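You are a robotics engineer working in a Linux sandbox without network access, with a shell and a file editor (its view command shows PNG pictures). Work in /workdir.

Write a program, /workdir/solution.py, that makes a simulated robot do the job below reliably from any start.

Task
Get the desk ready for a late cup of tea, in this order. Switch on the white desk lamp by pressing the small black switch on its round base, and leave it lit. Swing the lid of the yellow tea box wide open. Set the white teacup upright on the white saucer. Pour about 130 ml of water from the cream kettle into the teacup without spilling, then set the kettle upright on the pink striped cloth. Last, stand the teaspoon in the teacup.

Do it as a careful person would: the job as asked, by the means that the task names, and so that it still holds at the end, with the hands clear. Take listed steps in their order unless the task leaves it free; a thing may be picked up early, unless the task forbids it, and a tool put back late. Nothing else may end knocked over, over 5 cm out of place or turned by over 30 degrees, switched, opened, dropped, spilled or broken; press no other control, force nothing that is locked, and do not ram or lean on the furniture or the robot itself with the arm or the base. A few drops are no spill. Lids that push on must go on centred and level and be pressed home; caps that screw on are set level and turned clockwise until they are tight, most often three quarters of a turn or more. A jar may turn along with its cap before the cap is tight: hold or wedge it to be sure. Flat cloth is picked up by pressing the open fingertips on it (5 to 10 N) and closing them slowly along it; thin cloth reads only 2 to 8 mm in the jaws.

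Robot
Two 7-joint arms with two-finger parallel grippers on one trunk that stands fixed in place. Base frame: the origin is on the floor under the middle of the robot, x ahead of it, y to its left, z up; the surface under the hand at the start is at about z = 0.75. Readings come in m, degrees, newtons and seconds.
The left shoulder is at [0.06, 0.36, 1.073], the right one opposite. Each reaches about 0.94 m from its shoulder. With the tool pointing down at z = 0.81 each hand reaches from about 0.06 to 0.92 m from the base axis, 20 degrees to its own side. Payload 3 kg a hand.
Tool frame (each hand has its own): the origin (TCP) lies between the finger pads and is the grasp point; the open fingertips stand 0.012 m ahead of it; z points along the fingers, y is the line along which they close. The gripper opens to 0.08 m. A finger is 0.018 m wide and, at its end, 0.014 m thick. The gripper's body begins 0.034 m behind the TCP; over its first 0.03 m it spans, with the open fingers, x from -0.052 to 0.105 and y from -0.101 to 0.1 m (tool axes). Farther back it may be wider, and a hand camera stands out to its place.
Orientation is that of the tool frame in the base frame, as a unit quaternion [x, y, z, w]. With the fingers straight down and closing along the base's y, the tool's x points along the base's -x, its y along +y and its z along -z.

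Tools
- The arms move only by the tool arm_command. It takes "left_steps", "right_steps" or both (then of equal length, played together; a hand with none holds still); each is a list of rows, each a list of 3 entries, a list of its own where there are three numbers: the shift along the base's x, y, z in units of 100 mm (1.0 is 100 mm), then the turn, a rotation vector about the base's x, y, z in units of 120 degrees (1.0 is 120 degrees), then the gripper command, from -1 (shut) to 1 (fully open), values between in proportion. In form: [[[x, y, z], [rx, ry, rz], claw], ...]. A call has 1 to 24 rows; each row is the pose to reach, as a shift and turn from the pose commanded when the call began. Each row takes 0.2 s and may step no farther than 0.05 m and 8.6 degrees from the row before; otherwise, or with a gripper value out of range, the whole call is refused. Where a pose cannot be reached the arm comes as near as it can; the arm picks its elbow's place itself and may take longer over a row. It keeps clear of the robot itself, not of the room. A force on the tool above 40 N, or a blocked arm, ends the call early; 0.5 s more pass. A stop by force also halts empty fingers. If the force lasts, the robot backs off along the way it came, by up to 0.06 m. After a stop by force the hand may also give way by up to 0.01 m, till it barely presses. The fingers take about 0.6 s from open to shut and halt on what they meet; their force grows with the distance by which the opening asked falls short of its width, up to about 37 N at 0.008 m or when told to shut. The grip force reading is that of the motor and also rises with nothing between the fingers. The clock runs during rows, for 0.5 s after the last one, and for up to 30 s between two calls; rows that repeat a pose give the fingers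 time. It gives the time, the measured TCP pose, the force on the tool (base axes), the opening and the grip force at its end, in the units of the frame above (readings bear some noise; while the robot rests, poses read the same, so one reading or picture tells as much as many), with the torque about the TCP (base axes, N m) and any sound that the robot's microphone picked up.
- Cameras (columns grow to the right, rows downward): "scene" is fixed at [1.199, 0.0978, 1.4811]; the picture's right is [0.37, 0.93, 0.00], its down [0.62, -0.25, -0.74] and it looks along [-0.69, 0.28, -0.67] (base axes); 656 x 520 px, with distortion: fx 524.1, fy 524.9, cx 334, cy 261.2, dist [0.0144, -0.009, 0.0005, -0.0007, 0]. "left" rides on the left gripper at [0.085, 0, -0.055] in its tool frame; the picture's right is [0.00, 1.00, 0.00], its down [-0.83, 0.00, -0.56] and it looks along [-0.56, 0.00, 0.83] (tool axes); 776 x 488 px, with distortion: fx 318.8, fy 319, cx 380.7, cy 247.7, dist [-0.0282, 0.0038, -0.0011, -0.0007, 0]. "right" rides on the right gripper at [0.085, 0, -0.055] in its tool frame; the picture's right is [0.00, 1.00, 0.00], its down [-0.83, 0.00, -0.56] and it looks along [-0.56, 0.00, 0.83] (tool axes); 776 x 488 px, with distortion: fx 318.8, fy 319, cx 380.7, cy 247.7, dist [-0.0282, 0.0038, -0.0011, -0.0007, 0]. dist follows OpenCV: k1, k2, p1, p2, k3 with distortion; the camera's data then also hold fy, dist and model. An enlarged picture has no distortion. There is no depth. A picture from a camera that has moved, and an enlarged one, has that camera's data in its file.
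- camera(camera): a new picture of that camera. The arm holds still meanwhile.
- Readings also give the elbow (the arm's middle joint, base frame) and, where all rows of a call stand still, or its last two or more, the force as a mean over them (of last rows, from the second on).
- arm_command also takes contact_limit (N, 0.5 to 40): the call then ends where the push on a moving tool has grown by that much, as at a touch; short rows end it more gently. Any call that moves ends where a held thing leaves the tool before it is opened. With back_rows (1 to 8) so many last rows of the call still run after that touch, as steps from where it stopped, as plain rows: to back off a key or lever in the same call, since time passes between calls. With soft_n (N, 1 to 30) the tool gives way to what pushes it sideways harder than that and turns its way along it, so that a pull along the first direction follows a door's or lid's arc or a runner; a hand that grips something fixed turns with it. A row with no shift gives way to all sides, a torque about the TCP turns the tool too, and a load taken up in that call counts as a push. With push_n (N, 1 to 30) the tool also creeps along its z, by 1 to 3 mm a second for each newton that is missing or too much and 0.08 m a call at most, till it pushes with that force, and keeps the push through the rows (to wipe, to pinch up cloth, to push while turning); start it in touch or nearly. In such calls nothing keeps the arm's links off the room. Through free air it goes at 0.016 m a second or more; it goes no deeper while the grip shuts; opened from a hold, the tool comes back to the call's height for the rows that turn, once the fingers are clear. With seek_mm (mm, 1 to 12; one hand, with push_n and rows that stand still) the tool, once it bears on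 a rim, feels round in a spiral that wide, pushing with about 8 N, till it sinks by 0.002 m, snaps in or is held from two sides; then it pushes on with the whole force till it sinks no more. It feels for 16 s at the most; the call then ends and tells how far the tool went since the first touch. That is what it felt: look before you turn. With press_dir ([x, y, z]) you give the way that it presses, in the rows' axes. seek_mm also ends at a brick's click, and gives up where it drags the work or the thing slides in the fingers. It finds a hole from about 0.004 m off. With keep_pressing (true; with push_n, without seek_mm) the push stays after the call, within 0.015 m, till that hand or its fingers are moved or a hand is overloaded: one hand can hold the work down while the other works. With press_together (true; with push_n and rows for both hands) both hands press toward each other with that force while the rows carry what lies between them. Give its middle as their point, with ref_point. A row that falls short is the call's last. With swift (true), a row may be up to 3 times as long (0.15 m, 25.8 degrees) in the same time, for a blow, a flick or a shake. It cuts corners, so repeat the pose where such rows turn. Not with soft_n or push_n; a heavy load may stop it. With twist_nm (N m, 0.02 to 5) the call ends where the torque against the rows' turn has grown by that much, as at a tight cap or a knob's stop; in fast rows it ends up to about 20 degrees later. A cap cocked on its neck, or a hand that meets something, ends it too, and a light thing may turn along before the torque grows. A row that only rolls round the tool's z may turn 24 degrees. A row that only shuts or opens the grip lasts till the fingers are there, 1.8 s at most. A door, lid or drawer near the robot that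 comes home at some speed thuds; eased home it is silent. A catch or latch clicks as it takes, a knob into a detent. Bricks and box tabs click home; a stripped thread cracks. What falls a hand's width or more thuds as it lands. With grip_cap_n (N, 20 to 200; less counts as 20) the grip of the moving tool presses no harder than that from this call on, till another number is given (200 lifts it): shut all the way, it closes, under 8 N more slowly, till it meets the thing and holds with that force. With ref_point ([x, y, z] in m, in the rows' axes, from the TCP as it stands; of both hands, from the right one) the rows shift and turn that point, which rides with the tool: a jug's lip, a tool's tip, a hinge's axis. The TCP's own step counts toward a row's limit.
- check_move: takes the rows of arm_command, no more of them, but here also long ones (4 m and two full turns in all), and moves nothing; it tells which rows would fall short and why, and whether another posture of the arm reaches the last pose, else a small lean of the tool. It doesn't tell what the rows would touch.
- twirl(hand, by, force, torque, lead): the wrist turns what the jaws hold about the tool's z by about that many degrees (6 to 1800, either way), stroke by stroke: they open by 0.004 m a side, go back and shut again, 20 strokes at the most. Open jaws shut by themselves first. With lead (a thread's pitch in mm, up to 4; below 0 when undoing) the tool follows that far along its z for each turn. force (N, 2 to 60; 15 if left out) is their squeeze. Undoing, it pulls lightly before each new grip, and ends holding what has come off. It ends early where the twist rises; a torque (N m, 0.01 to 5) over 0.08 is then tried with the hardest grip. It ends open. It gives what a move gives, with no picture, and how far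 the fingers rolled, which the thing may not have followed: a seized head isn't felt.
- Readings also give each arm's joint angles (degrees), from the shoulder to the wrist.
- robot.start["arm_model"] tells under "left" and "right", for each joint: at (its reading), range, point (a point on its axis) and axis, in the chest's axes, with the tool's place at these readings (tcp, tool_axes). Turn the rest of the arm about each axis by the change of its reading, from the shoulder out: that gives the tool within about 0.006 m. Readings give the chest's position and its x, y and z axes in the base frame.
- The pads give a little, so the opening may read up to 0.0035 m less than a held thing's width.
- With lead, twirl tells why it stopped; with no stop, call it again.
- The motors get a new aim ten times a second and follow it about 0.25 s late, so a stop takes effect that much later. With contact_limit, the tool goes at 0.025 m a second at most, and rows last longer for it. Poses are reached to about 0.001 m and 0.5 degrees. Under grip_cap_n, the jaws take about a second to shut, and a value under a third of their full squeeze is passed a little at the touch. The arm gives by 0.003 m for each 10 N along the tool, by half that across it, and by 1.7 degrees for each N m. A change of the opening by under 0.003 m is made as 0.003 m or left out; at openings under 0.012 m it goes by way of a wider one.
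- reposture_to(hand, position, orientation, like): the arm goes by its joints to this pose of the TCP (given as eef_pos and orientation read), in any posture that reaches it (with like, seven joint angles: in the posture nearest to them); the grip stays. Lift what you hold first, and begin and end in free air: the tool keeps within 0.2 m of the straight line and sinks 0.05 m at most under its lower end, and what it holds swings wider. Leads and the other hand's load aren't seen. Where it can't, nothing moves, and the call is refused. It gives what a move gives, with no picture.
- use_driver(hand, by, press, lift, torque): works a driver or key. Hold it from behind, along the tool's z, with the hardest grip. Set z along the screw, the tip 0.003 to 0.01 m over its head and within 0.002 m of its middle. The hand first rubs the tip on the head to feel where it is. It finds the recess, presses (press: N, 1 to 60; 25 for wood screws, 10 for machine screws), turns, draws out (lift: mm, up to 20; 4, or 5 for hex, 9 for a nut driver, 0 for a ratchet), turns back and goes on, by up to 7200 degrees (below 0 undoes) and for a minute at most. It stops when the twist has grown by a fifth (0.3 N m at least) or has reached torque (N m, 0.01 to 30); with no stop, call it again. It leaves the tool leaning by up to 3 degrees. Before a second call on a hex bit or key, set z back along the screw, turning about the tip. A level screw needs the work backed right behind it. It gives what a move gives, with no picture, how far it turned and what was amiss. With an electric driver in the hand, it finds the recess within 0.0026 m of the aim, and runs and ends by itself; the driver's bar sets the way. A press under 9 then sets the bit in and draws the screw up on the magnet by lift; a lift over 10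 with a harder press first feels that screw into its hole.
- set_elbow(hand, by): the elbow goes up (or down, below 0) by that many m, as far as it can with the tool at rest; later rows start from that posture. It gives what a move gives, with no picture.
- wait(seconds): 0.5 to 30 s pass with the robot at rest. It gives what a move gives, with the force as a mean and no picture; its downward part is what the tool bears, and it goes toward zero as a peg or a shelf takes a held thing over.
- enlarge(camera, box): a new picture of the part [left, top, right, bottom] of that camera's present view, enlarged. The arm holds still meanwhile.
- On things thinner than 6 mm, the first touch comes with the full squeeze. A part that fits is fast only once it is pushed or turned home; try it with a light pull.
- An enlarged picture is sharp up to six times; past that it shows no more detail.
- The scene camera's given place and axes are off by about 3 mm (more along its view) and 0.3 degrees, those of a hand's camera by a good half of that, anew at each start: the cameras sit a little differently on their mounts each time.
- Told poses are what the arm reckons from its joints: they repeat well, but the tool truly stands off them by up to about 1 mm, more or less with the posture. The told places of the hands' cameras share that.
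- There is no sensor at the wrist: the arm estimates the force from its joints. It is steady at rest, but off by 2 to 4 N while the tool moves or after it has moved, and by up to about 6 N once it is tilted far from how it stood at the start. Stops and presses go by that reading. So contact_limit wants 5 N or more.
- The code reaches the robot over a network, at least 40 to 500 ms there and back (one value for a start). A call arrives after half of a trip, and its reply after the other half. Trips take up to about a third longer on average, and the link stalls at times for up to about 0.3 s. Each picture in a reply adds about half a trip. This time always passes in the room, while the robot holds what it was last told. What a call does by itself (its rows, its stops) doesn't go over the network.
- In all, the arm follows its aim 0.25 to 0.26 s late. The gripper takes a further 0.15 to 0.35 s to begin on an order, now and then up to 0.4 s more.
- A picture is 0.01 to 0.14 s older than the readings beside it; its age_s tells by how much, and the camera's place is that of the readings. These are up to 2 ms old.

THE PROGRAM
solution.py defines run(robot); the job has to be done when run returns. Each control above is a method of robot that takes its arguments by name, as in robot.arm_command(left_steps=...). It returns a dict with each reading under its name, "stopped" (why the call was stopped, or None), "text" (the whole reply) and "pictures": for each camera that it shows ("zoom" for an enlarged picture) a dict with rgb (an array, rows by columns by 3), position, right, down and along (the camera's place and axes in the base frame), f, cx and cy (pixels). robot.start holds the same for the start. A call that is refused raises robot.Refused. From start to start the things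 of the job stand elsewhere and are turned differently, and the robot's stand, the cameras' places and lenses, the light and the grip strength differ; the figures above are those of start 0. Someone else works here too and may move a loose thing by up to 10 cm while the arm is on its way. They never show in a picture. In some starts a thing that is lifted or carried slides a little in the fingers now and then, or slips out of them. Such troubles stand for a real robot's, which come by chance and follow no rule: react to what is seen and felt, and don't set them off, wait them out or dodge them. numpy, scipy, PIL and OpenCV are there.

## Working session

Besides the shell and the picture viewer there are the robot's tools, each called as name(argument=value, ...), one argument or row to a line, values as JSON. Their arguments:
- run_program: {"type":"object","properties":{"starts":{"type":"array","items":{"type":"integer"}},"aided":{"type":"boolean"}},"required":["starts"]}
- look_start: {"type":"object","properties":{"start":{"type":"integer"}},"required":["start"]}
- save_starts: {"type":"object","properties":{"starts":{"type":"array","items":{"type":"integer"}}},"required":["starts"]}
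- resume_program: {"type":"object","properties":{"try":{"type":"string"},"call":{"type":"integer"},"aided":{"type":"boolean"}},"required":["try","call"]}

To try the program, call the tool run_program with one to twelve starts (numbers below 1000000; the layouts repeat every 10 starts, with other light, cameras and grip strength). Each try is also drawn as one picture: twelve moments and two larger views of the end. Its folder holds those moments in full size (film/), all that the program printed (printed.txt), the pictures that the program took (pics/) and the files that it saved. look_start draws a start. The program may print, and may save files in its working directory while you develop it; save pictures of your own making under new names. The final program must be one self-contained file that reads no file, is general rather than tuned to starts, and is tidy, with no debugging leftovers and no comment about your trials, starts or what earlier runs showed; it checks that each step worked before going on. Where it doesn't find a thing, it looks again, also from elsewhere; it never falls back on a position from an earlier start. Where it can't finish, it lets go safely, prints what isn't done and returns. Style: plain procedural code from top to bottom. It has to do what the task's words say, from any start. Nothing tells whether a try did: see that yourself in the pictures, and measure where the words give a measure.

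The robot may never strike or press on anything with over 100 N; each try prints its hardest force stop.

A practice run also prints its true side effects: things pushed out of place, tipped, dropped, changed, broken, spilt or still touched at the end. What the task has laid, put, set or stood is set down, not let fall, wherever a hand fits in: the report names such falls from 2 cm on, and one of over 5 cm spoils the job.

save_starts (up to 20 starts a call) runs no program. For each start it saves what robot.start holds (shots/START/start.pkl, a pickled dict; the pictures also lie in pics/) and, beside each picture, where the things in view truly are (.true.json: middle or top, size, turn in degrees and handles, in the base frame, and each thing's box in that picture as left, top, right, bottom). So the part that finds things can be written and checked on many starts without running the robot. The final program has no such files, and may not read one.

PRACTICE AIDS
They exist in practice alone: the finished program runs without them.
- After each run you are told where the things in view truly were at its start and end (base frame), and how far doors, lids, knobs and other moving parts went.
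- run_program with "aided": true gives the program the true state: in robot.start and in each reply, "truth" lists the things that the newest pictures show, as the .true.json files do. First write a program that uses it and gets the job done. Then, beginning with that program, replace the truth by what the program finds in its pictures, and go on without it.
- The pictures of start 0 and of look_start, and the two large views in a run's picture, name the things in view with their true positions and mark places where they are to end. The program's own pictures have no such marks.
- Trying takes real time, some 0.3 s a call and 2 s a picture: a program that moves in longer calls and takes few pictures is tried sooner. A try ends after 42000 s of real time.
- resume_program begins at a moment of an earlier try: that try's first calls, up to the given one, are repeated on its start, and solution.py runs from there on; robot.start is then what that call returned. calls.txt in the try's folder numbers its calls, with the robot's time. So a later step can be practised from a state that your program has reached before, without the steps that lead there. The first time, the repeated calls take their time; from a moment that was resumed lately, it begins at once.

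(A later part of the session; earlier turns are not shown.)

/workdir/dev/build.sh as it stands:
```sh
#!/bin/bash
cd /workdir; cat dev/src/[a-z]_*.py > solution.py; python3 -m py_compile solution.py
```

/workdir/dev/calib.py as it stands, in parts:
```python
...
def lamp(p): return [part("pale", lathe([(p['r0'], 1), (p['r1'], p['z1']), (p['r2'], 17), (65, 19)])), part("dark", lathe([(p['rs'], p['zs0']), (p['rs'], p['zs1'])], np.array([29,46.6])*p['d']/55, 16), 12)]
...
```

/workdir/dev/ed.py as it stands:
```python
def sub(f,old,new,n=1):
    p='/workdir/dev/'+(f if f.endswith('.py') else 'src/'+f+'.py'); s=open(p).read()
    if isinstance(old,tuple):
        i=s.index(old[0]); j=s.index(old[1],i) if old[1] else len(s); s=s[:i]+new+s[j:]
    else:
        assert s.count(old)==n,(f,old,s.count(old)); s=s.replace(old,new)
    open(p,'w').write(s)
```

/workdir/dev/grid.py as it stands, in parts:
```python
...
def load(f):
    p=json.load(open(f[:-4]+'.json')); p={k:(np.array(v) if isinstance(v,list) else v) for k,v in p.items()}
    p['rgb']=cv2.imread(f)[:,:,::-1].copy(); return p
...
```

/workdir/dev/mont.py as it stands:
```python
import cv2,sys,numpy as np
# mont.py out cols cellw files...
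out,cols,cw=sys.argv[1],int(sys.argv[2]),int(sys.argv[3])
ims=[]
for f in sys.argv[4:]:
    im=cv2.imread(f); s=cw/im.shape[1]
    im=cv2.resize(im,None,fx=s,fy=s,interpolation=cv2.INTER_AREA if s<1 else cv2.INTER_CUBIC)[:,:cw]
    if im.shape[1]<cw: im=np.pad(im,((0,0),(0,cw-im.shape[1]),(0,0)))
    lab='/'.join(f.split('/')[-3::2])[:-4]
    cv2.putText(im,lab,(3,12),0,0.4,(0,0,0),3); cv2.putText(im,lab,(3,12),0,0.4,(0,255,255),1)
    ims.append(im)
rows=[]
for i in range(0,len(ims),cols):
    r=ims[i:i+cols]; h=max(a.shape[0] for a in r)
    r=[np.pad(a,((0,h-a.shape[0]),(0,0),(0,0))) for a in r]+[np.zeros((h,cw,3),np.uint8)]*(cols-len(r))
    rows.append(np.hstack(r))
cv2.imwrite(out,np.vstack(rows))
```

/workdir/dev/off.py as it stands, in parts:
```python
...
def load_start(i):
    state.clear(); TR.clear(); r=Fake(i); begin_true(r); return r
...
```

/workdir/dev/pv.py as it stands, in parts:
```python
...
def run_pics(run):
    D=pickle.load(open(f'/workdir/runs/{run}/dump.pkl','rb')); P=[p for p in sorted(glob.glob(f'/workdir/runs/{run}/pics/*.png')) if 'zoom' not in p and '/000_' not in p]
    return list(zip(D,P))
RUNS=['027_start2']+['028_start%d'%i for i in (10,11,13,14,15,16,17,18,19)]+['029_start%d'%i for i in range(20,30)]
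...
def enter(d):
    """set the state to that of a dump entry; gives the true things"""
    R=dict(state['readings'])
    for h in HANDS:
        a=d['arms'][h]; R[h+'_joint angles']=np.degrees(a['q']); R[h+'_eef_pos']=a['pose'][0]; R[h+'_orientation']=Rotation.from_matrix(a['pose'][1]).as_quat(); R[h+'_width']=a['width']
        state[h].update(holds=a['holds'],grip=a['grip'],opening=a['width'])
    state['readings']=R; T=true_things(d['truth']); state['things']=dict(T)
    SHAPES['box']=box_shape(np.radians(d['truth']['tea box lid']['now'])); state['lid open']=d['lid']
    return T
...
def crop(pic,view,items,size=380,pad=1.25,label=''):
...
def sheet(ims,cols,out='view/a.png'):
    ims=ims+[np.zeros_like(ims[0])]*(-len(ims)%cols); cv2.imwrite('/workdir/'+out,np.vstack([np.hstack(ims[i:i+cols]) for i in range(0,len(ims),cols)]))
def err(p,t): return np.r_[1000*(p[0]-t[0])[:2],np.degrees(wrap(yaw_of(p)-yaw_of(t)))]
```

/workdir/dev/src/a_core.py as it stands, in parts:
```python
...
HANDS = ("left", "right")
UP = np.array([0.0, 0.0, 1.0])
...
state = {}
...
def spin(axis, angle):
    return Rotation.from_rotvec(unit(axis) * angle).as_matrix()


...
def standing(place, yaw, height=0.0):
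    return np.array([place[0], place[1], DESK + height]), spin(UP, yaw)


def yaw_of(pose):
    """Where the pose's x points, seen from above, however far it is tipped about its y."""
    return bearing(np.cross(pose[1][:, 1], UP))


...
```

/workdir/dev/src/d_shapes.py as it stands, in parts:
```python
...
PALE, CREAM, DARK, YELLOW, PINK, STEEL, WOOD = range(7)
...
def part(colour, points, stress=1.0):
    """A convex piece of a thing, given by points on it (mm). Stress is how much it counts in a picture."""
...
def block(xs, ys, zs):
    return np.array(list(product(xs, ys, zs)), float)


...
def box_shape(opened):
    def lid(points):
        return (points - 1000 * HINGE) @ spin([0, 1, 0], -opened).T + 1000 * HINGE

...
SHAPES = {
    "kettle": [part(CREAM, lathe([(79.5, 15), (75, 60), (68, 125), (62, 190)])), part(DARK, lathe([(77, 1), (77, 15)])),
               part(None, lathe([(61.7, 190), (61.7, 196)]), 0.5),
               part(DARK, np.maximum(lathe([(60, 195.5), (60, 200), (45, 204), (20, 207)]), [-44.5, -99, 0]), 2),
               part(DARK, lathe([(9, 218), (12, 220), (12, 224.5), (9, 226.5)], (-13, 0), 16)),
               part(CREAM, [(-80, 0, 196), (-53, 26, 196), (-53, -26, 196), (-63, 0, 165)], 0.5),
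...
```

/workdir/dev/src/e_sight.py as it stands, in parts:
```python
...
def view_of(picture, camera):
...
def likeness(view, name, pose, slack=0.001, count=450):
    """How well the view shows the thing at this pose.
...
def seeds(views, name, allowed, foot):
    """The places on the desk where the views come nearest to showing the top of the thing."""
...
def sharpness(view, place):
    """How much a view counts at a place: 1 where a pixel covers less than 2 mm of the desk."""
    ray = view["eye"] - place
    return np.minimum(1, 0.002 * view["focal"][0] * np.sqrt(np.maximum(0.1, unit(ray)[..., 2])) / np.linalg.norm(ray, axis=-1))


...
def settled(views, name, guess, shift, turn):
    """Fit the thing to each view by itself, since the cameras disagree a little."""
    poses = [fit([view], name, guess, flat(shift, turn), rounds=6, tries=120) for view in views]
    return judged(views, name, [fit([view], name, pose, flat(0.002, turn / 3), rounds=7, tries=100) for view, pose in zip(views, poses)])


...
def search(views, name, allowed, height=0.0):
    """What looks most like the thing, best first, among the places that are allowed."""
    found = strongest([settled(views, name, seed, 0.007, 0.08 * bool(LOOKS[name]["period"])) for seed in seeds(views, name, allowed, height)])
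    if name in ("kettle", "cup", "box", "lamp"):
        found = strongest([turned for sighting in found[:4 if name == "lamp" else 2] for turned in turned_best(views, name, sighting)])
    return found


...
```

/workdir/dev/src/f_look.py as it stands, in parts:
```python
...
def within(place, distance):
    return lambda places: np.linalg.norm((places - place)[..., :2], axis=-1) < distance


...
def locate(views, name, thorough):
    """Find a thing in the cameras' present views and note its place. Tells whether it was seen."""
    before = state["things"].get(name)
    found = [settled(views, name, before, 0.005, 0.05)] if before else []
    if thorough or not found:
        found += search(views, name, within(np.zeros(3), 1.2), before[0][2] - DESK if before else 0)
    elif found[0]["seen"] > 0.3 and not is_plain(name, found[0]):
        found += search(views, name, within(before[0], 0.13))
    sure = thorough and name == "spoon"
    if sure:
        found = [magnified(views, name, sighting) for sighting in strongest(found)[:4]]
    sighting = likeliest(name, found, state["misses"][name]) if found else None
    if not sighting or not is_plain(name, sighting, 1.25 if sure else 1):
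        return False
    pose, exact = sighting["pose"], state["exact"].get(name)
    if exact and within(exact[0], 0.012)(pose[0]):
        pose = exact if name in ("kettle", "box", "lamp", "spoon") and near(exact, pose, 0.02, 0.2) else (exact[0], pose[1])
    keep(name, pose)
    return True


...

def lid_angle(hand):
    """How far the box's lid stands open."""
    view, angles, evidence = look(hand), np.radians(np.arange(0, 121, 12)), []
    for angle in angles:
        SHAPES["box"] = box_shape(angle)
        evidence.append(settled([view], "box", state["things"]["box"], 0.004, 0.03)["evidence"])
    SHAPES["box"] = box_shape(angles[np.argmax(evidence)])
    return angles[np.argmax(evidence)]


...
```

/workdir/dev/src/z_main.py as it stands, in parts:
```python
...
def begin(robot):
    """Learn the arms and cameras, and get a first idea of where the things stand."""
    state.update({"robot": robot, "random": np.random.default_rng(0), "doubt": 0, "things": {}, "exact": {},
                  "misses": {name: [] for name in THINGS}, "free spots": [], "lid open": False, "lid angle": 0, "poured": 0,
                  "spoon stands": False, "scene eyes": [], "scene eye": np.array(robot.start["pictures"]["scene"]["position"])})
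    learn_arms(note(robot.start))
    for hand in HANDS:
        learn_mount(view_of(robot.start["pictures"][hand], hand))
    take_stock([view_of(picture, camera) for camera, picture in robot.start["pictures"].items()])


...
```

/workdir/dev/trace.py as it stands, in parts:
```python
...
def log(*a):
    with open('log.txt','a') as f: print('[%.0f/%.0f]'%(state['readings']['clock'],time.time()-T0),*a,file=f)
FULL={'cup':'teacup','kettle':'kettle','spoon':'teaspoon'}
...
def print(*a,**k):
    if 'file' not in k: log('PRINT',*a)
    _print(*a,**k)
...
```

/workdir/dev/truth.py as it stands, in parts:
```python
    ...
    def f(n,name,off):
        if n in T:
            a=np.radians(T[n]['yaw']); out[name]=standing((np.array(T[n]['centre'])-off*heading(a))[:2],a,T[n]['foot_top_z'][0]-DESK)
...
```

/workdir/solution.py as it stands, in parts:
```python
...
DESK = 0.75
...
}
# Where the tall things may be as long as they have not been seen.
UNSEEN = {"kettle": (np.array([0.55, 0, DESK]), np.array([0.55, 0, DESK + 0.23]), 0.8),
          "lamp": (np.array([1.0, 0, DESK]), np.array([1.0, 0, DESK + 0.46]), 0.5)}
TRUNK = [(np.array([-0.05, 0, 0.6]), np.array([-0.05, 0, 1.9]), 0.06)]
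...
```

View /workdir/view/a.png

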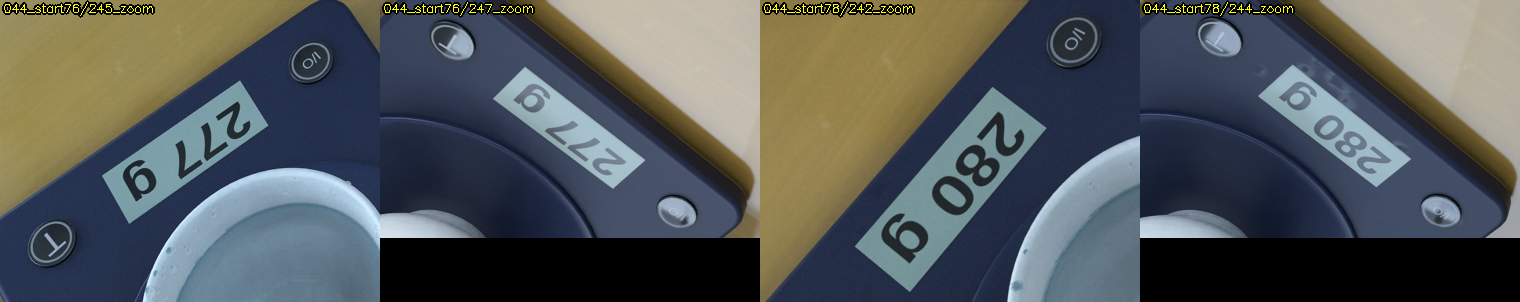

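```bash
cd /workdir && grep -E "box|lid" runs/044_start79/log.txt | head -12 | cut -c1-150; grep -c "locate box" runs/0{32,39,44}_*/log.txt | grep -v ":0"; cat dev/src/d_shapes.py | sed -n 1,93p | grep -n -A14 "def box_shape"; grep -n '"box"' dev/src/d_shapes.py; cat > /tmp/t7.py <<'E'
exec(open('/workdir/dev/pv.py').read())
load_start(9)
R=run_pics('044_start79'); ks=[i for i,(d,p) in enumerate(R) if d['cam']=='scene' and d['tag'].startswith('survey') and d['lid']]
ims=[]
for k in ks[:2]:
    T=enter(R[k][0])
    for d,p in R[k:k+3]:
        pic=load(p); v=view_of(pic,d['cam']); s=settled([v],'box',T['box'],0.005,0.05); f=settled([v],'box',(T['box'][0],spin(UP,np.pi)@T['box'][1]),0.005,0.05)
        print(k,d['cam'],likeness(v,'box',s['pose']).round(2),likeness(v,'box',f['pose']).round(2),round(float(sharpness(v,T['box'][0])),2))
        ims.append(crop(pic,v,[('box',s['pose'])],size=300))
sheet(ims,3)
E
python3 /tmp/t7.py
```

```text
[82/319]   plan get at the box left ease 1.00 cost 0.18
[95/333]   close box  [-1  0  0] m 1.17 s 1.00
[115/362]   lid 108 112.4
[154/467]    locate box  True [ -7   0 179] m 0.55 s 1.17
[169/497]    locate box  False [ -7   0 179] m 0.43 s 1.30
[215/644]    locate box  True [ -7   0 179] m 0.56 s 1.18
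[250/718]    locate box  False [ -7   0 179] m 0.48 s 1.30
[292/803]    locate box  False [ -7   0 179] m 0.53 s 1.08
[313/863]    locate box  True [ -7   0 179] m 0.55 s 1.09
[365/3531]    locate box  False [ -7   0 179] m 0.53 s 1.09
[375/3562]    locate box  False [ -7   0 179] m 0.52 s 1.09
[484/3832]    locate box  True [ -7   0 179] m 0.56 s 1.20
runs/032_start40/log.txt:26
runs/032_start42/log.txt:34
runs/032_start47/log.txt:1
runs/032_start48/log.txt:10
runs/032_start49/log.txt:1
runs/039_start50/log.txt:12
runs/039_start53/log.txt:10
runs/039_start58/log.txt:7
runs/039_start59/log.txt:1
runs/044_start71/log.txt:5
runs/044_start73/log.txt:3
runs/044_start76/log.txt:3
runs/044_start78/log.txt:8
runs/044_start79/log.txt:10
42:def box_shape(opened):
43-    def lid(points):
44-        return (points - 1000 * HINGE) @ spin([0, 1, 0], -opened).T + 1000 * HINGE
45-
46-    return [part(YELLOW, block((-30, 30), (-45, 45), (0, 49))), part(YELLOW, lid(block((-29, 32.2), (-45.5, 45.5), (49.5, 50.5)))),
47-            part(None, block((-28.5, 28.5), (-43.5, 43.5), (48, 49.5)), 0.5),
48-            part(PALE, lid(block((-25, 29), (-41, 41), (50, 51))), 1.5), part(PALE, lid(block((-21, -2), (-36, 36), (50, 51.5))), 1.5)]
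49-
50-
51-SHAPES = {
52-    "kettle": [part(CREAM, lathe([(79.5, 15), (75, 60), (68, 125), (62, 190)])), part(DARK, lathe([(77, 1), (77, 15)])),
53-               part(None, lathe([(61.7, 190), (61.7, 196)]), 0.5),
54-               part(DARK, np.maximum(lathe([(60, 195.5), (60, 200), (45, 204), (20, 207)]), [-44.5, -99, 0]), 2),
55-               part(DARK, lathe([(9, 218), (12, 220), (12, 224.5), (9, 226.5)], (-13, 0), 16)),
56-               part(CREAM, [(-80, 0, 196), (-53, 26, 196), (-53, -26, 196), (-63, 0, 165)], 0.5),
65:    "box": box_shape(0),
83:    ("box", 0.05, 180, 1, 0.26, 0.72, 5, 0.55),
9 scene [1.83 1.   0.13] [0.66 1.   0.06] 0.95
9 left [1.28 1.   0.09] [0.   1.   0.04] 0.42
9 right [1.69 0.69 0.11] [0.38 0.91 0.05] 0.53
15 scene [1.76 1.   0.13] [0.62 1.   0.06] 0.95
15 left [0. 0. 0.] [0. 0. 0.] 1.0
15 right [1.86 0.7  0.12] [0.38 0.91 0.05] 0.53
```

View /workdir/view/a.png

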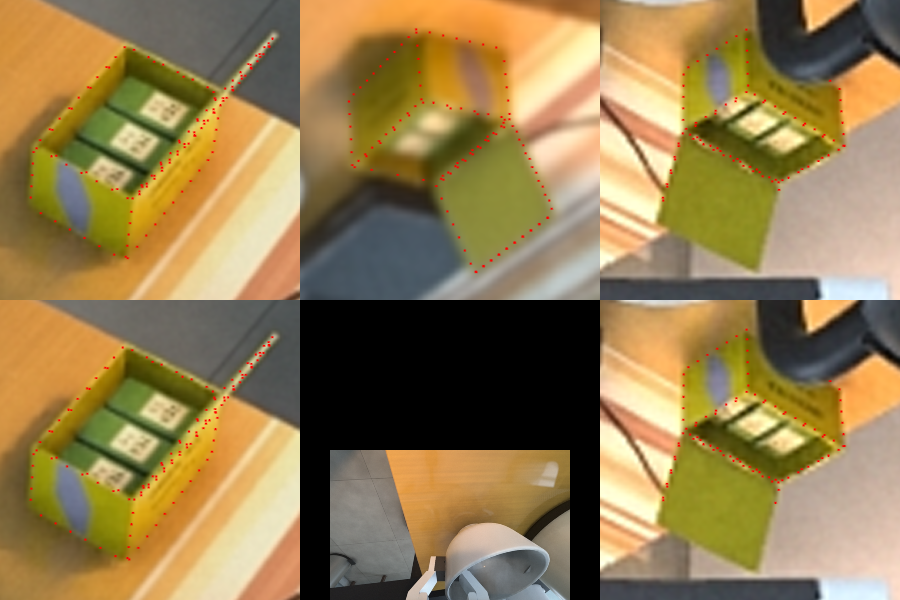

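```bash
cd /workdir && for r in 039_start50 039_start53 039_start58 044_start71 044_start73 044_start76 044_start78; do echo $r $(grep -E "locate box| lid " runs/$r/log.txt | head -4 | cut -c1-70 | sed 's/locate box//; s/  */ /g' | tr '\n' ';'); done; cat > /tmp/t7.py <<'E'
exec(open('/workdir/dev/pv.py').read())
load_start(9)
R=run_pics('044_start79'); ks=[i for i,(d,p) in enumerate(R) if d['cam']=='scene' and d['tag'].startswith('survey') and d['lid']]
for k in ks[:3]:
    T=enter(R[k][0]); state['things']=dict(R[k][0]['things']); print(k,'before',err(state['things']['box'],T['box']).round(1), {n:err(state['things'][n],T[n]).round() for n in T if n in state['things']})
    for a in (108,112.4):
        SHAPES['box']=box_shape(np.radians(a))
        V=[view_of(load(p),d['cam']) for d,p in R[k:k+3]]
        s=settled(V,'box',state['things']['box'],0.005,0.05); print(a,round(s['match'],2),round(s['seen'],2),[likeness(v,'box',p).round(2) for v,p in zip(V,s['poses'])])
E
python3 /tmp/t7.py
```

```text
039_start50 [112/318] lid 96 106.4;[118/337] False [-10 -7 0] m 0.44 s 1.60;[151/415] False [-10 -7 0] m 0.53 s 1.60;[182/479] False [-10 -7 0] m 0.10 s 0.91;
039_start53 [124/330] lid 108 111.6;[168/435] True [ -8 2 179] m 0.73 s 0.97;[225/544] True [ -8 2 179] m 0.58 s 1.25;[269/621] True [ -8 2 179] m 0.71 s 0.97;
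039_start58 [107/302] lid 108 106.5;[113/311] True [-11 0 0] m 2.06 s 0.59;[174/431] True [-11 0 0] m 2.04 s 0.62;[217/517] True [-11 0 0] m 1.19 s 0.43;
044_start71 [117/358] lid 108 111.4;[266/720] True [ -8 1 179] m 0.56 s 0.99;[283/763] False [ -8 1 179] m 0.53 s 0.99;[332/3761] True [ -8 1 179] m 0.55 s 0.99;
044_start73 [114/343] lid 108 112.2;[562/4118] True [-24 70 -90] m 0.56 s 0.85;[582/4153] False [-24 70 -90] m 0.52 s 0.85;[602/4213] False [-24 70 -90] m 0.49 s 1.22;
044_start76 [114/357] lid 108 112.7;[153/452] True [ -7 -1 179] m 0.66 s 0.82;[322/3501] True [ -7 -1 179] m 0.56 s 0.96;[331/3530] False [ -7 -1 179] m 0.31 s 0.96;
044_start78 [112/350] lid 108 104.6;[118/366] True [-13 1 0] m 1.38 s 1.15;[153/462] True [-13 1 0] m 1.19 s 0.85;[184/533] True [-13 1 0] m 1.41 s 1.16;
9 before [-7.4  0.5 -0.3] {'kettle': array([-2.,  2., -0.]), 'cup': array([-3., -1.,  4.]), 'saucer': array([-1., -0., 91.]), 'spoon': array([-1., -0.,  1.]), 'cloth': array([ -2.,  -0., -90.]), 'box': array([-7.,  0., -0.]), 'lamp': array([ 0., -1., -0.])}
108 0.45 1.29 [array([0.  , 1.  , 0.12]), array([1.27, 1.  , 0.09]), array([1.72, 0.71, 0.11])]
112.4 1.73 1.29 [array([1.82, 1.  , 0.13]), array([1.28, 1.  , 0.09]), array([1.72, 0.71, 0.11])]
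15 before [-7.4  0.5 -0.3] {'kettle': array([-2.,  2., -0.]), 'cup': array([ 0., -3.,  4.]), 'saucer': array([-1.,  0., 90.]), 'spoon': array([-2.,  0.,  0.]), 'cloth': array([ -2.,  -0., -90.]), 'box': array([-7.,  0., -0.]), 'lamp': array([ 0., -1., -0.])}
108 0.35 1.11 [array([0.  , 1.  , 0.12]), array([0., 0., 0.]), array([1.92, 0.71, 0.12])]
112.4 1.79 1.11 [array([1.77, 1.  , 0.13]), array([0., 0., 0.]), array([1.91, 0.71, 0.12])]
18 before [ -7.4   0.5 179.5] {'kettle': array([-1.,  1.,  1.]), 'cup': array([ 0., -2.,  4.]), 'saucer': array([-2.,  0., 91.]), 'spoon': array([-1.,  0.,  0.]), 'cloth': array([ -2.,   0., -90.]), 'box': array([ -7.,   0., 179.]), 'lamp': array([ 0., -1., -0.])}
108 0.49 1.34 [array([0.64, 1.  , 0.06]), array([0.  , 1.  , 0.04]), array([0.29, 0.9 , 0.03])]
112.4 0.52 1.34 [array([0.67, 1.  , 0.06]), array([0.  , 1.  , 0.04]), array([0.32, 0.91, 0.04])]
```

```bash
cd /workdir && cp -r dev/src dev/old/src_044 && cat > /tmp/t8.py <<'E'
exec(open('/workdir/dev/pv.py').read())
load_start(9)
import re
for run in RUNS[int(sys.argv[1])::int(sys.argv[2])]:
    R=run_pics(run); ks=[i for i,(d,p) in enumerate(R) if d['cam']=='scene' and d['tag'].startswith('survey') and d['lid'] and i+2<len(R)]
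    m=re.search(r' lid (\d+)',open(f'/workdir/runs/{run}/log.txt').read())
    if not m or not ks: continue
    out=[]
    for k in ks[:9]:
        d=R[k][0]; tr=dict(d['truth']); tr.pop('tea box',None); T=enter(dict(d,truth=tr)); SHAPES['box']=box_shape(np.radians(int(m.group(1))))
        state['things']['box']=standing(T['box'][0],yaw_of(T['box'])); state['exact']={}; state['scene eyes']=[]
        V=[view_of(load(p),dd['cam']) for dd,p in R[k:k+3]]
        ok=locate(V,'box',False); e=err(state['things']['box'],T['box']); out.append('X' if np.hypot(*e[:2])>15 or abs(e[2])>20 else '.' if ok else 'n')
    print(run[2:].replace('_start',':'),m.group(1),''.join(out),end=' | ',flush=True)
E
nproc; (export RUNS='0[34][294]'; timeout 280 python3 -W ignore /tmp/t8.py 0 2 > /tmp/o1 2>&1 & timeout 280 python3 -W ignore /tmp/t8.py 1 2 > /tmp/o2 2>&1; wait); cat /tmp/o1 /tmp/o2; echo
python3 - <<'E'
exec(open('dev/ed.py').read())
sub('d_shapes',('    return [part(YELLOW, block((-30, 30)','SHAPES = {'),'''    label = [part(PALE, lid(block((-25, 29), (-41, 41), (50, 51))), 1.5), part(PALE, lid(block((-21, -2), (-36, 36), (50, 51.5))), 1.5)]
    return [part(YELLOW, block((-30, 30), (-45, 45), (0, 49))), part(YELLOW, lid(block((-29, 32.2), (-45.5, 45.5), (49.5, 50.5)))),
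            part(None, block((-28.5, 28.5), (-43.5, 43.5), (48, 49.5)), 0.5), *(label if opened < np.pi / 2 else ())]


''')
sub('f_look','''        found += search(views, name, within(before[0], 0.13))
''','''        found += [other for other in search(views, name, within(before[0], 0.13)) if other["evidence"] > found[0]["evidence"]]
''')
E
cat dev/off.py | head -12; (export RUNS='0[34][294]'; timeout 280 python3 -W ignore /tmp/t8.py 0 2 > /tmp/o1 2>&1 & timeout 280 python3 -W ignore /tmp/t8.py 1 2 > /tmp/o2 2>&1; wait); cat /tmp/o1 /tmp/o2
```

```text
2
2:40 108 ......... | 2:42 108 ......... | 2:44 108 ......... | 2:46 120 ......... | 2:48 108 ......... | 9:50 96 nnXnnnnnn | 9:52 108 ......... | 9:54 108 .n.nnnn.n | 9:56 108 ........ | 9:58 108 ........ | 4:72 108 .n.nnnn.n | 4:74 120 ......... | 4:76 108 .X.nnnn. | 4:78 108 ........ | 2:41 108 .X.XnnX.X | 2:43 120 ......... | 2:45 108 .n.n.n..n | 2:47 108 ......... | 2:49 120 ......... | 9:51 108 nn.nnnn.n | 9:53 108 .X.XXXX.X | 9:55 120 ......... | 9:57 108 .n.nnnn.n | 9:59 108 nnX.nnnn. | 4:71 108 nn.XnnX.X | 4:73 108 nnnnnn.nn | 4:75 108 ..n.nnn.. | 4:77 108 .n.nnnn.n | 4:79 108 nXnXnnnnn | 
import sys; sys.path.insert(0,"/workdir/dev")
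import pickle,json,glob,os
for f in sorted(glob.glob('/workdir/dev/src/[a-y]_*.py'))+['/workdir/dev/truth.py']: exec(compile(open(f).read(),f,'exec'))
np.set_printoptions(precision=3,suppress=True,linewidth=200)
class Refused(Exception): pass
class Fake:
    Refused=Refused
    def __init__(s,i):
        s.start=pickle.load(open(f'/workdir/shots/{i}/start.pkl','rb')); s.start['truth']=[t for c in ('scene','left','right') for t in json.load(open(f'/workdir/shots/{i}/pics/000_{c}.true.json'))['things']]
def load_start(i):
    state.clear(); TR.clear(); r=Fake(i); begin_true(r); return r
def put(hand,q):
2:40 108 ......... | 2:42 108 ......... | 2:44 108 ......... | 2:46 120 ......... | 2:48 108 ......... | 9:50 96 ......... | 9:52 108 ......... | 9:54 108 ......... | 9:56 108 ........ | 9:58 108 ........ | 4:72 108 ......... | 4:74 120 ......... | 4:76 108 ........ | 4:78 108 ........ | 2:41 108 ......... | 2:43 120 ......... | 2:45 108 ......... | 2:47 108 ......... | 2:49 120 ......... | 9:51 108 ......... | 9:53 108 ......... | 9:55 120 ......... | 9:57 108 ......... | 9:59 108 ......... | 4:71 108 ......... | 4:73 108 ......... | 4:75 108 ......... | 4:77 108 ......... | 4:79 108 ......... | 
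```

```bash
cd /workdir && cat > /tmp/t9.py <<'E'
exec(open('/workdir/dev/pv.py').read())
load_start(9)
for run in RUNS[int(sys.argv[1])::int(sys.argv[2])]:
    R=run_pics(run); out=[]
    for d,p in R:
        if d['tag'].startswith('lid_angle') or d['tag']=='look_closely box':
            tr=dict(d['truth']); tr.pop('tea box',None); T=enter(dict(d,truth=tr)); state['things']['box']=standing(T['box'][0],yaw_of(T['box'])); state['scene eyes']=[]
            for h in HANDS: state[h]['mount']=d['arms'][h].get('mount',np.zeros(3))
            look=lambda cam: view_of(load(p),d['cam'])
            out.append('%.0f/%.0f'%(np.degrees(lid_angle(d['cam'])),tr['tea box lid']['now']))
    print(run[2:].replace('_start',':'),*out,end=' | ',flush=True)
E
(export RUNS='0[34][294]'; timeout 500 python3 -W ignore /tmp/t9.py 0 2 > /tmp/o1 2>&1 & timeout 500 python3 -W ignore /tmp/t9.py 1 2 > /tmp/o2 2>&1; wait); cat /tmp/o1 /tmp/o2; echo; grep -H "locate" runs/044_*/log.txt | grep -v "locate box" | sed 's/runs.044_start//; s/.log.txt//; s/  */ /g' | awk '{k=substr($1,1,2) $3; c[k]++; if(c[k]<=2) print}' | head -40
```

```text
2:40 0/-0 108/107 | 2:42 0/-0 108/107 | 2:44 0/-0 120/112 | 2:46 0/-0 108/111 | 2:48 0/-0 108/105 | 9:50 0/-0 108/106 | 9:52 0/-0 108/106 | 9:54 0/-0 108/112 | 9:56 0/-0 108/109 | 9:58 0/-0 108/106 | 2:60 | 2:67 | 4:70 | 4:72 0/-0 108/107 | 4:74 0/-0 120/113 | 4:76 0/-0 108/113 | 4:78 0/-0 108/105 | 2:41 0/-0 120/113 | 2:43 0/-0 120/113 | 2:45 0/-0 120/112 | 2:47 0/-0 120/113 | 2:49 0/-0 120/113 | 9:51 0/-0 108/112 | 9:53 0/-0 108/112 | 9:55 0/-0 120/113 | 9:57 0/-0 108/113 | 9:59 0/-0 120/112 | 2:62 | 2:69 | 4:71 0/-0 120/111 | 4:73 0/-0 120/112 | 4:75 0/-0 120/112 | 4:77 0/-0 120/112 | 4:79 0/-0 120/112 | 
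70:[52/247] locate lamp thorough False [0. 0. 0.] m 0.17 s 1.00
70:[239/650] locate spoon True [ 16 -44 9] m 0.79 s 0.63
71:[456/4083] locate spoon True [479 222 154] m 0.62 s 1.15
72:[447/4543] locate spoon True [ 148 -101 9] m 0.52 s 1.52
73:[602/4217] locate spoon True [116 -96 -36] m 0.59 s 1.39
74:[0/38] locate cup True [ -4 1 -101] m 1.25 s 0.71
75:[503/4251] locate spoon True [-48 -35 1] m 0.44 s 0.88
77:[29/156] locate lamp True [ 3 -10 0] m 1.26 s 1.03
77:[29/228] locate lamp thorough True [ 3 -10 0] m 1.26 s 1.03
77:[482/4164] locate spoon True [ 79 -508 121] m 0.49 s 1.25
78:[318/3701] locate cloth True [ 3 -14 0] m 1.16 s 0.23
79:[524/4087] locate spoon True [139 -92 17] m 0.55 s 1.43
```

```bash
cd /workdir && head -8 runs/044_start70/log.txt | cut -c1-150; grep -H -E "SEEK|thorough False" runs/0{30,32,39,42,43,44}_*/log.txt | sed 's/runs.//; s/.log.txt//; s/  */ /g' | cut -c1-110 | head -40; python3 dev/mont.py view/a.png 3 500 $(ls runs/044_start70/pics/*.png | grep -v zoom | sed -n 4,9p)
```

```text
[52/247]    locate lamp thorough False [0. 0. 0.] m 0.17 s 1.00
[70/265]   SEEK lamp True
[70/265] SET THE CUP ON THE SAUCER
[70/277]   plan get at the cup left ease 1.00 cost 0.29
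[84/291]   close cup  [ 2  0 -2] m 1.14 s 1.00
[87/296]   close cup  [ 1  0 -2] m 0.84 s 0.86
[93/303]   grasped cup w 0.0049
[95/318]   plan carry the cup to the saucer left ease 1.00 cost 0.22
030_start30:[458/1050] locate spoon thorough False [ 1 -2 -2] m 0.22 s 1.29
030_start30:[470/1063] locate spoon thorough False [ 1 -2 -2] m 0.24 s 1.00
030_start30:[476/1071] locate spoon thorough False [ 1 -2 -2] m 0.29 s 1.00
030_start30:[482/1079] locate spoon thorough False [ 1 -2 -2] m 0.31 s 1.00
030_start30:[490/1089] locate spoon thorough False [ 1 -2 -2] m 0.36 s 0.95
030_start30:[490/1089] SEEK spoon False
030_start30:[508/1119] locate spoon thorough False [ 1 -2 -2] m 0.22 s 1.29
030_start30:[519/1131] locate spoon thorough False [ 1 -2 -2] m 0.27 s 1.00
030_start30:[526/1140] locate spoon thorough False [ 1 -2 -2] m 0.30 s 1.00
030_start30:[532/1149] locate spoon thorough False [ 1 -2 -2] m 0.28 s 1.00
030_start30:[539/1158] locate spoon thorough False [ 1 -2 -2] m 0.36 s 0.95
030_start30:[539/1158] SEEK spoon False
030_start30:[539/1166] locate spoon thorough False [ 1 -2 -2] m 0.22 s 1.29
030_start30:[554/1181] locate spoon thorough False [ 1 -2 -2] m 0.28 s 1.00
030_start30:[560/1190] SEEK spoon True
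030_start30:[579/1226] locate spoon thorough False [-51 -36 171] m 0.38 s 1.29
030_start30:[591/1238] locate spoon thorough False [-51 -36 171] m 0.31 s 1.00
030_start30:[598/1248] locate spoon thorough False [-51 -36 171] m 0.39 s 1.00
030_start30:[606/1258] locate spoon thorough False [-51 -36 171] m 2.03 s 0.19
030_start30:[616/1271] locate spoon thorough False [-51 -36 171] m 0.27 s 1.00
030_start30:[616/1271] SEEK spoon False
030_start30:[633/1302] locate spoon thorough False [-51 -36 171] m 0.38 s 1.29
030_start30:[649/1320] locate spoon thorough False [-51 -36 171] m 0.40 s 1.00
030_start30:[660/1332] locate spoon thorough False [-51 -36 171] m 0.27 s 1.00
030_start30:[665/1340] SEEK spoon True
030_start30:[684/1373] locate spoon thorough False [ 211 -335 -81] m 0.22 s 1.32
030_start30:[699/1390] SEEK spoon True
030_start30:[705/1407] locate spoon thorough False [ 211 -335 -81] m 0.22 s 1.33
030_start30:[720/1422] locate spoon thorough False [ 211 -335 -81] m 0.40 s 1.00
030_start30:[729/1433] SEEK spoon True
030_start30:[753/1473] locate spoon thorough False [ 181 -308 95] m 0.40 s 1.29
030_start30:[767/1488] SEEK spoon True
030_start30:[813/1576] locate spoon thorough False [ 181 -308 95] m 0.39 s 1.30
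030_start30:[829/1592] locate spoon thorough False [ 181 -308 95] m 0.41 s 1.00
030_start30:[837/1602] locate spoon thorough False [ 181 -308 95] m 0.20 s 1.00
030_start30:[843/1609] locate spoon thorough False [ 181 -308 95] m 0.32 s 1.00
030_start30:[850/1618] locate spoon thorough False [ 181 -308 95] m 0.36 s 1.00
030_start30:[850/1618] SEEK spoon False
030_start30:[896/1709] locate spoon thorough False [ 181 -308 95] m 0.22 s 1.33
030_start30:[911/1723] SEEK spoon True
```

View /workdir/view/a.png

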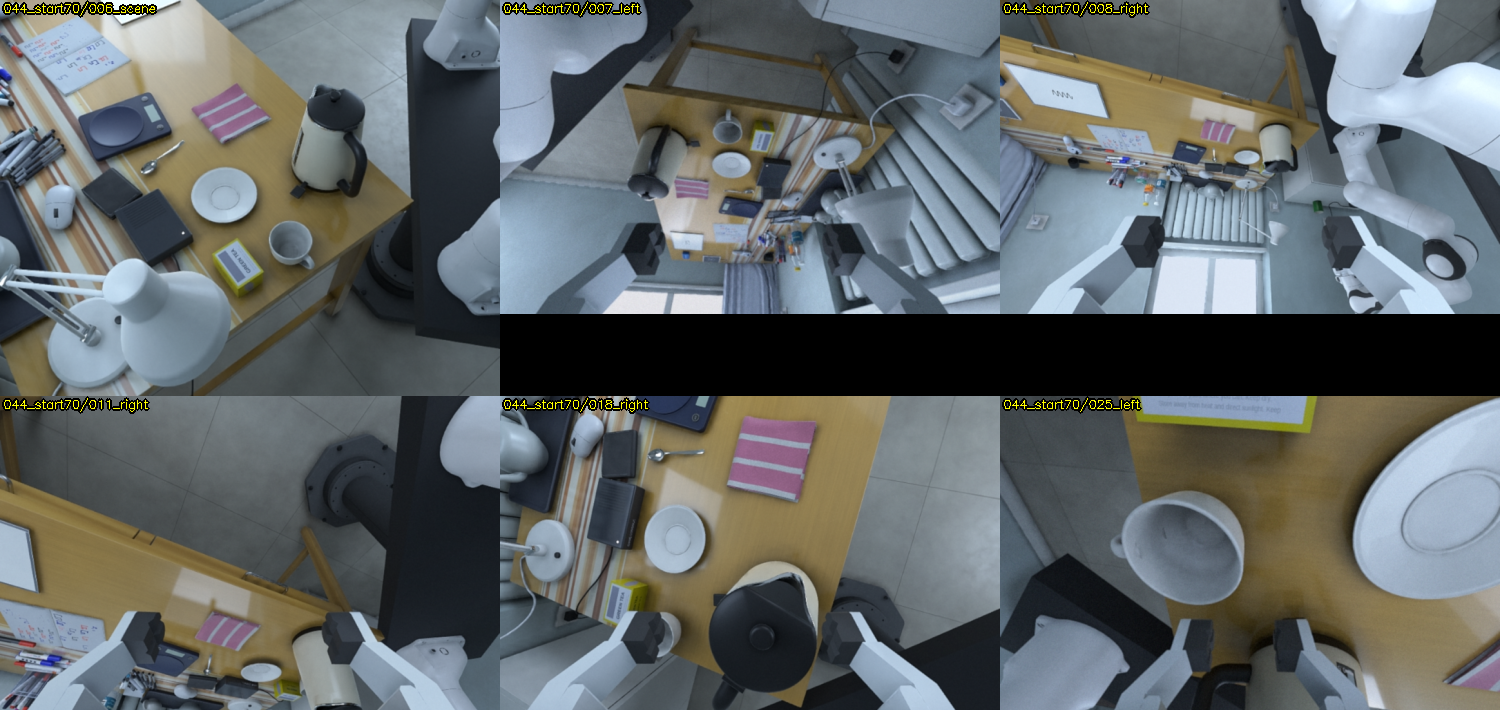

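```bash
cd /workdir && grep -H -E "SEEK|thorough False" runs/0{32,39,42,43,44}_*/log.txt | sed 's/runs.//; s/.log.txt//; s/  */ /g' | cut -c1-90 | awk '{k=substr($1,1,11); c[k]++; if(c[k]<=3) print}'; sed -n '/"lamp":/,/"cloth"/p;/^LOOKS/,/^[A-Z]* = /p' dev/src/d_shapes.py | cut -c1-170; cat > /tmp/t10.py <<'E'
exec(open('/workdir/dev/pv.py').read())
load_start(0)
R=run_pics('044_start70'); T=enter(R[4][0]); L=T['lamp']; T=enter(R[0][0]); state['things'].pop('lamp',None); state['things']={n:T[n] for n in ('kettle','cup','saucer')}
V=[view_of(load(p),d['cam']) for d,p in R[:3]]
s=settled(V,'lamp',L,0.005,0.05); print(s['match'],s['seen'],s['evidence'],[likeness(v,'lamp',p).round(2) for v,p in zip(V,s['poses'])])
print([err(x,L).round() for x in seeds(V,'lamp',within(np.zeros(3),1.2),0)])
for f in search(V,'lamp',within(np.zeros(3),1.2))[:4]: print(err(f['pose'],L).round(),round(f['match'],2),round(f['evidence'],3))
sheet([crop(load(p),v,[('lamp',q)],size=400) for (d,p),v,q in zip(R,V,s['poses'])],3)
E
python3 /tmp/t10.py
```

```text
032_start40:[65/168] locate box thorough False [1 0 1] m 0.52 s 1.36
032_start40:[74/177] locate box thorough False [1 0 1] m 0.10 s 1.00
032_start40:[81/186] locate box thorough False [1 0 1] m 0.42 s 1.00
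032_start42:[63/172] locate box thorough False [-2 -1 1] m 0.37 s 1.46
032_start42:[74/181] locate box thorough False [-2 -1 1] m 0.47 s 1.00
032_start42:[86/194] locate box thorough False [-2 -1 1] m 0.39 s 1.00
032_start47:[55/149] locate box thorough False [0 1 0] m 0.28 s 1.41
032_start47:[65/159] SEEK box True
032_start48:[35/114] locate spoon thorough False [0. 0. 0.] m 0.39 s 1.00
032_start48:[41/122] locate spoon thorough False [0. 0. 0.] m 0.32 s 1.00
032_start48:[51/134] SEEK spoon True
032_start49:[55/155] locate box thorough False [-7 -4 0] m 0.45 s 1.34
032_start49:[65/165] SEEK box True
032_start49:[326/3107] locate spoon thorough False [-9 0 -2] m 0.25 s 0.75
039_start56:[51/212] locate lamp thorough False [0. 0. 0.] m 0.28 s 0.49
039_start56:[62/226] locate lamp thorough False [0. 0. 0.] m 0.22 s 1.00
039_start56:[72/239] locate lamp thorough False [0. 0. 0.] m 0.30 s 0.28
039_start59:[461/2828] locate spoon thorough False [-32 -9 9] m 0.43 s 1.57
039_start59:[480/2843] SEEK spoon True
039_start59:[504/2902] locate spoon thorough False [-122 278 -66] m 0.43 s 1.57
043_start62:[176/277] locate cup thorough False [1 1 1] m 0.43 s 0.65
043_start62:[197/297] SEEK cup True
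044_start70:[52/247] locate lamp thorough False [0. 0. 0.] m 0.17 s 1.00
044_start70:[70/265] SEEK lamp True
    "lamp": [part(PALE, lathe([(85, 1), (85, 12), (81, 17), (65, 19)])), part(DARK, lathe([(7.5, 17), (7.5, 22.5)], 1000 * SWITCH[:2], 16), 8)],
    "box": box_shape(0),
    "cloth": [part(PINK, block((-75, 75), (-75, 75), (1, 3)))],
LOOKS = {name: dict(zip(("top", "period", "tint", "edges", "colours", "seeds", "least"), row)) for name, *row in [
    ("kettle", 0.2, 0, 0.5, 0.36, 0.8, 3, 0.55),
    ("cup", 0.061, 0, 0.5, 0.4, 0.8, 4, 0.55),
    ("saucer", 0.02, 0, 0.5, 0.7, 0.9, 4, 0.5),
    ("lamp", 0.017, 360, 0.5, 0.45, 0.8, 6, 0.7),
    ("box", 0.05, 180, 1, 0.26, 0.72, 5, 0.55),
    ("cloth", 0.003, 90, 1.5, 0.5, 0.65, 4, 0.5),
    ("spoon", 0.007, 360, 3, 0.35, 0.8, 12, 0.42),
    ("raised spoon", 0, 0, 0.7, 0.35, 0.7, 0, 0),
    ("pads", 0, 0, 0.4, 0.3, 0.7, 0, 0)]}
# A finger whose pad faces -y, and the hand's body, in the tool frame.
FINGER = [part(None, block((-10, 10), (-1, 16), (-7, 14))),
0.5855779654292051 1.4354368353614657 0.3043641373929504 [array([0.56, 1.  , 0.21]), array([0.7 , 1.  , 0.23]), array([0.36, 1.  , 0.2 ])]
[array([-6.,  0., 10.]), array([-90., -56., 145.]), array([-78., -80., 175.]), array([ -66., -116.,   40.]), array([-170., -360.,  130.]), array([ -10.,  -96., -110.])]
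[ 4. -2. -1.] 0.59 0.307
[ 4. -2.  0.] 0.58 0.302
[  -9.  -92. -112.] 0.42 0.226
[ -11.  -93. -114.] 0.41 0.226
```

View /workdir/view/a.png

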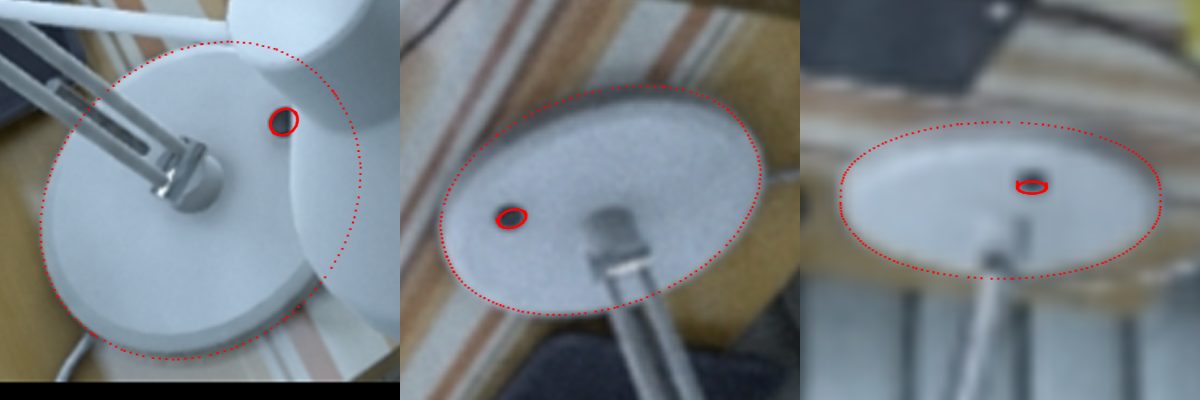

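```bash
cd /workdir && python3 - <<'E'
exec(open('dev/ed.py').read())
sub('c_things','''"lamp": (np.array([1.0, 0, DESK]), np.array([1.0, 0, DESK + 0.46]), 0.5)}''','''"lamp": (np.array([2.5, 0, DESK]), np.array([2.5, 0, DESK + 0.46]), 2.0)}''')
sub('c_things','''# Where the tall things may be as long as they have not been seen.''','''# Where the tall things may be as long as they have not been seen: the kettle anywhere, the lamp on the far side.''')
E
bash dev/build.sh; wc solution.py; python3 -m pyflakes solution.py 2>&1 | head; python3 - <<'E'
import ast,re
s=open('/workdir/solution.py').read(); t=ast.parse(s)
names=[n.name for n in t.body if isinstance(n,(ast.FunctionDef,ast.ClassDef))]+[x.id for n in t.body if isinstance(n,ast.Assign) for tg in n.targets for x in ast.walk(tg) if isinstance(x,ast.Name)]
print('unused',[n for n in names if len(re.findall(r'\b'+n+r'\b',s))<2]); print('dups',{n for n in names if names.count(n)>1})
print('long lines',sum(len(l)>140 for l in s.split('\n')), max(map(len,s.split('\n'))))
print([l.strip() for l in s.split('\n') if re.search(r'\b(truth|trial|debug|open\(|TODO|layout|start \d|run \d)',l)])
E
sed -n 1,41p dev/src/d_shapes.py; sed -n 56,80p dev/src/d_shapes.py
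```

```text
  2147  13032 107501 solution.py
python3.13: No module named pyflakes
unused []
dups {'SHAPES'}
long lines 5 144
[]


# ---------------------------------------------------------------- how the things look

# Colours as their middle and their spread in log brightness, in warmth, which the lamp changes
# much, and in the tint from green to purple, which stays.
COLOUR_AXES = np.float32([[1, 0, 0], [0, 0.8, 0.6], [0, -0.6, 0.8]])
PALE, CREAM, DARK, YELLOW, PINK, STEEL, WOOD = range(7)
COLOURS = [((5.05, -0.02, 0), (0.95, 0.43, 0.12)), ((4.95, 0.03, -0.05), (0.9, 0.3, 0.11)), ((3.8, -0.06, 0.01), (0.95, 0.42, 0.22)),
           ((4.6, 0.75, -0.85), (1.5, 0.5, 0.42)), ((5.0, 0.1, 0.36), (0.9, 0.27, 0.18)), ((4.9, -0.05, -0.01), (1.5, 0.29, 0.17)),
           ((4.8, 0.48, -0.3), (1.2, 0.55, 0.25))]


def part(colour, points, stress=1.0):
    """A convex piece of a thing, given by points on it (mm). Stress is how much it counts in a picture."""
    points = np.asarray(points, float) / 1000
    hull = ConvexHull(points)
    face, corner = np.nonzero(hull.neighbors > np.arange(len(hull.simplices))[:, None])
    faces = np.column_stack([face, hull.neighbors[face, corner]])
    middle = (points.min(axis=0) + points.max(axis=0)) / 2
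    return {"colour": colour, "stress": stress, "planes": hull.equations, "triangles": points[hull.simplices], "faces": faces,
            "edges": points[hull.simplices[face[:, None], (corner[:, None] + [1, 2]) % 3]],
            "sharp": hull.equations[faces, :3].prod(axis=1).sum(axis=1) < 0.45,
            "middle": middle, "size": np.linalg.norm(points - middle, axis=1).max()}


def lathe(profile, centre=(0, 0), count=36):
    return np.vstack([ring(radius, height, count, centre) for radius, height in profile])


def block(xs, ys, zs):
    return np.array(list(product(xs, ys, zs)), float)


def tube(colour, way, radius, width, stress):
    """A bent rod along these points of the x-z plane."""
    ball = lathe([(np.cos(a), np.sin(a)) for a in np.radians([-75, -45, -15, 15, 45, 75])], count=12)
    ball *= 1.02 * np.array([radius, width, radius])
    return [part(colour, np.vstack([ball + [a[0], 0, a[1]], ball + [b[0], 0, b[1]]]), stress) for a, b in zip(way, way[1:])]


               part(CREAM, [(-80, 0, 196), (-53, 26, 196), (-53, -26, 196), (-63, 0, 165)], 0.5),
               part(DARK, np.vstack([block((-10, 10), (-77.5, -72), (42,)), block((-10, 10), (-68, -62), (140,))]) @ spin(UP, 0.175)),
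               part(DARK, block((100, 125), (-12.5, 12.5), (18, 25)) @ spin(UP, np.radians(60))),
               *tube(DARK, [(67, 176.5), (96, 180), (113, 174), (123, 157.5), (127, 75), (124.5, 55), (109, 43), (80, 36.5)], 11.5, 11, 2)],
    "cup": [part(PALE, lathe([(21, 0), (30.5, 10), (36.3, 20), (40, 30), (42, 45), (43.4, 61.8)])),
            part(PALE, lathe([(40.5, 61.5), (40.5, 62.5)]), 0.7),
            *tube(PALE, [(44, 51), (54, 52), (61, 47), (63.5, 40), (59.5, 29), (48, 21.5), (36, 18)], 4.5, 5.7, 1.5)],
    "saucer": [part(PALE, lathe([(35, 0), (75, 18), (75, 19.5)]))],
    "lamp": [part(PALE, lathe([(85, 1), (85, 12), (81, 17), (65, 19)])), part(DARK, lathe([(7.5, 17), (7.5, 22.5)], 1000 * SWITCH[:2], 16), 8)],
    "box": box_shape(0),
    "cloth": [part(PINK, block((-75, 75), (-75, 75), (1, 3)))],
    "spoon": [part(STEEL, [(x, side * y, z + up) for x, y, z in piece for side in (-1, 1) for up in (-0.7, 0.7)])
              for piece in ([(-69, 2, 1), (-66, 4, 1), (-58, 4.5, 1.5), (-30, 3.3, 5)], [(-31, 3.3, 5), (1, 2.1, 11)],
                            [(0, 2.1, 11), (15, 1.9, 13), (27, 2.3, 11)])]
             + [part(STEEL, lathe([(5, 1), (11, 5), (14.3, 10)], count=20) * [1.55, 1, 1] + [47, 0, 0]),
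                part(WOOD, block((-82, 82), (-17, 17), (-1, 0)), 0.55)],
    "pads": [part(DARK, block((-9.2, 9), (side * 40, side * 48.9), (-5.3, 9.4))) for side in (-1, 1)],
}
SHAPES["raised spoon"] = SHAPES["spoon"][:-1]
# For each thing: the height of its most telling outline and the turn after which that repeats (0 if
# it is round), how much its colours count against its edges, how well each of these shows as a
# rule, how many places are tried in a search, and the least match that is believed.
LOOKS = {name: dict(zip(("top", "period", "tint", "edges", "colours", "seeds", "least"), row)) for name, *row in [
    ("kettle", 0.2, 0, 0.5, 0.36, 0.8, 3, 0.55),
    ("cup", 0.061, 0, 0.5, 0.4, 0.8, 4, 0.55),
```

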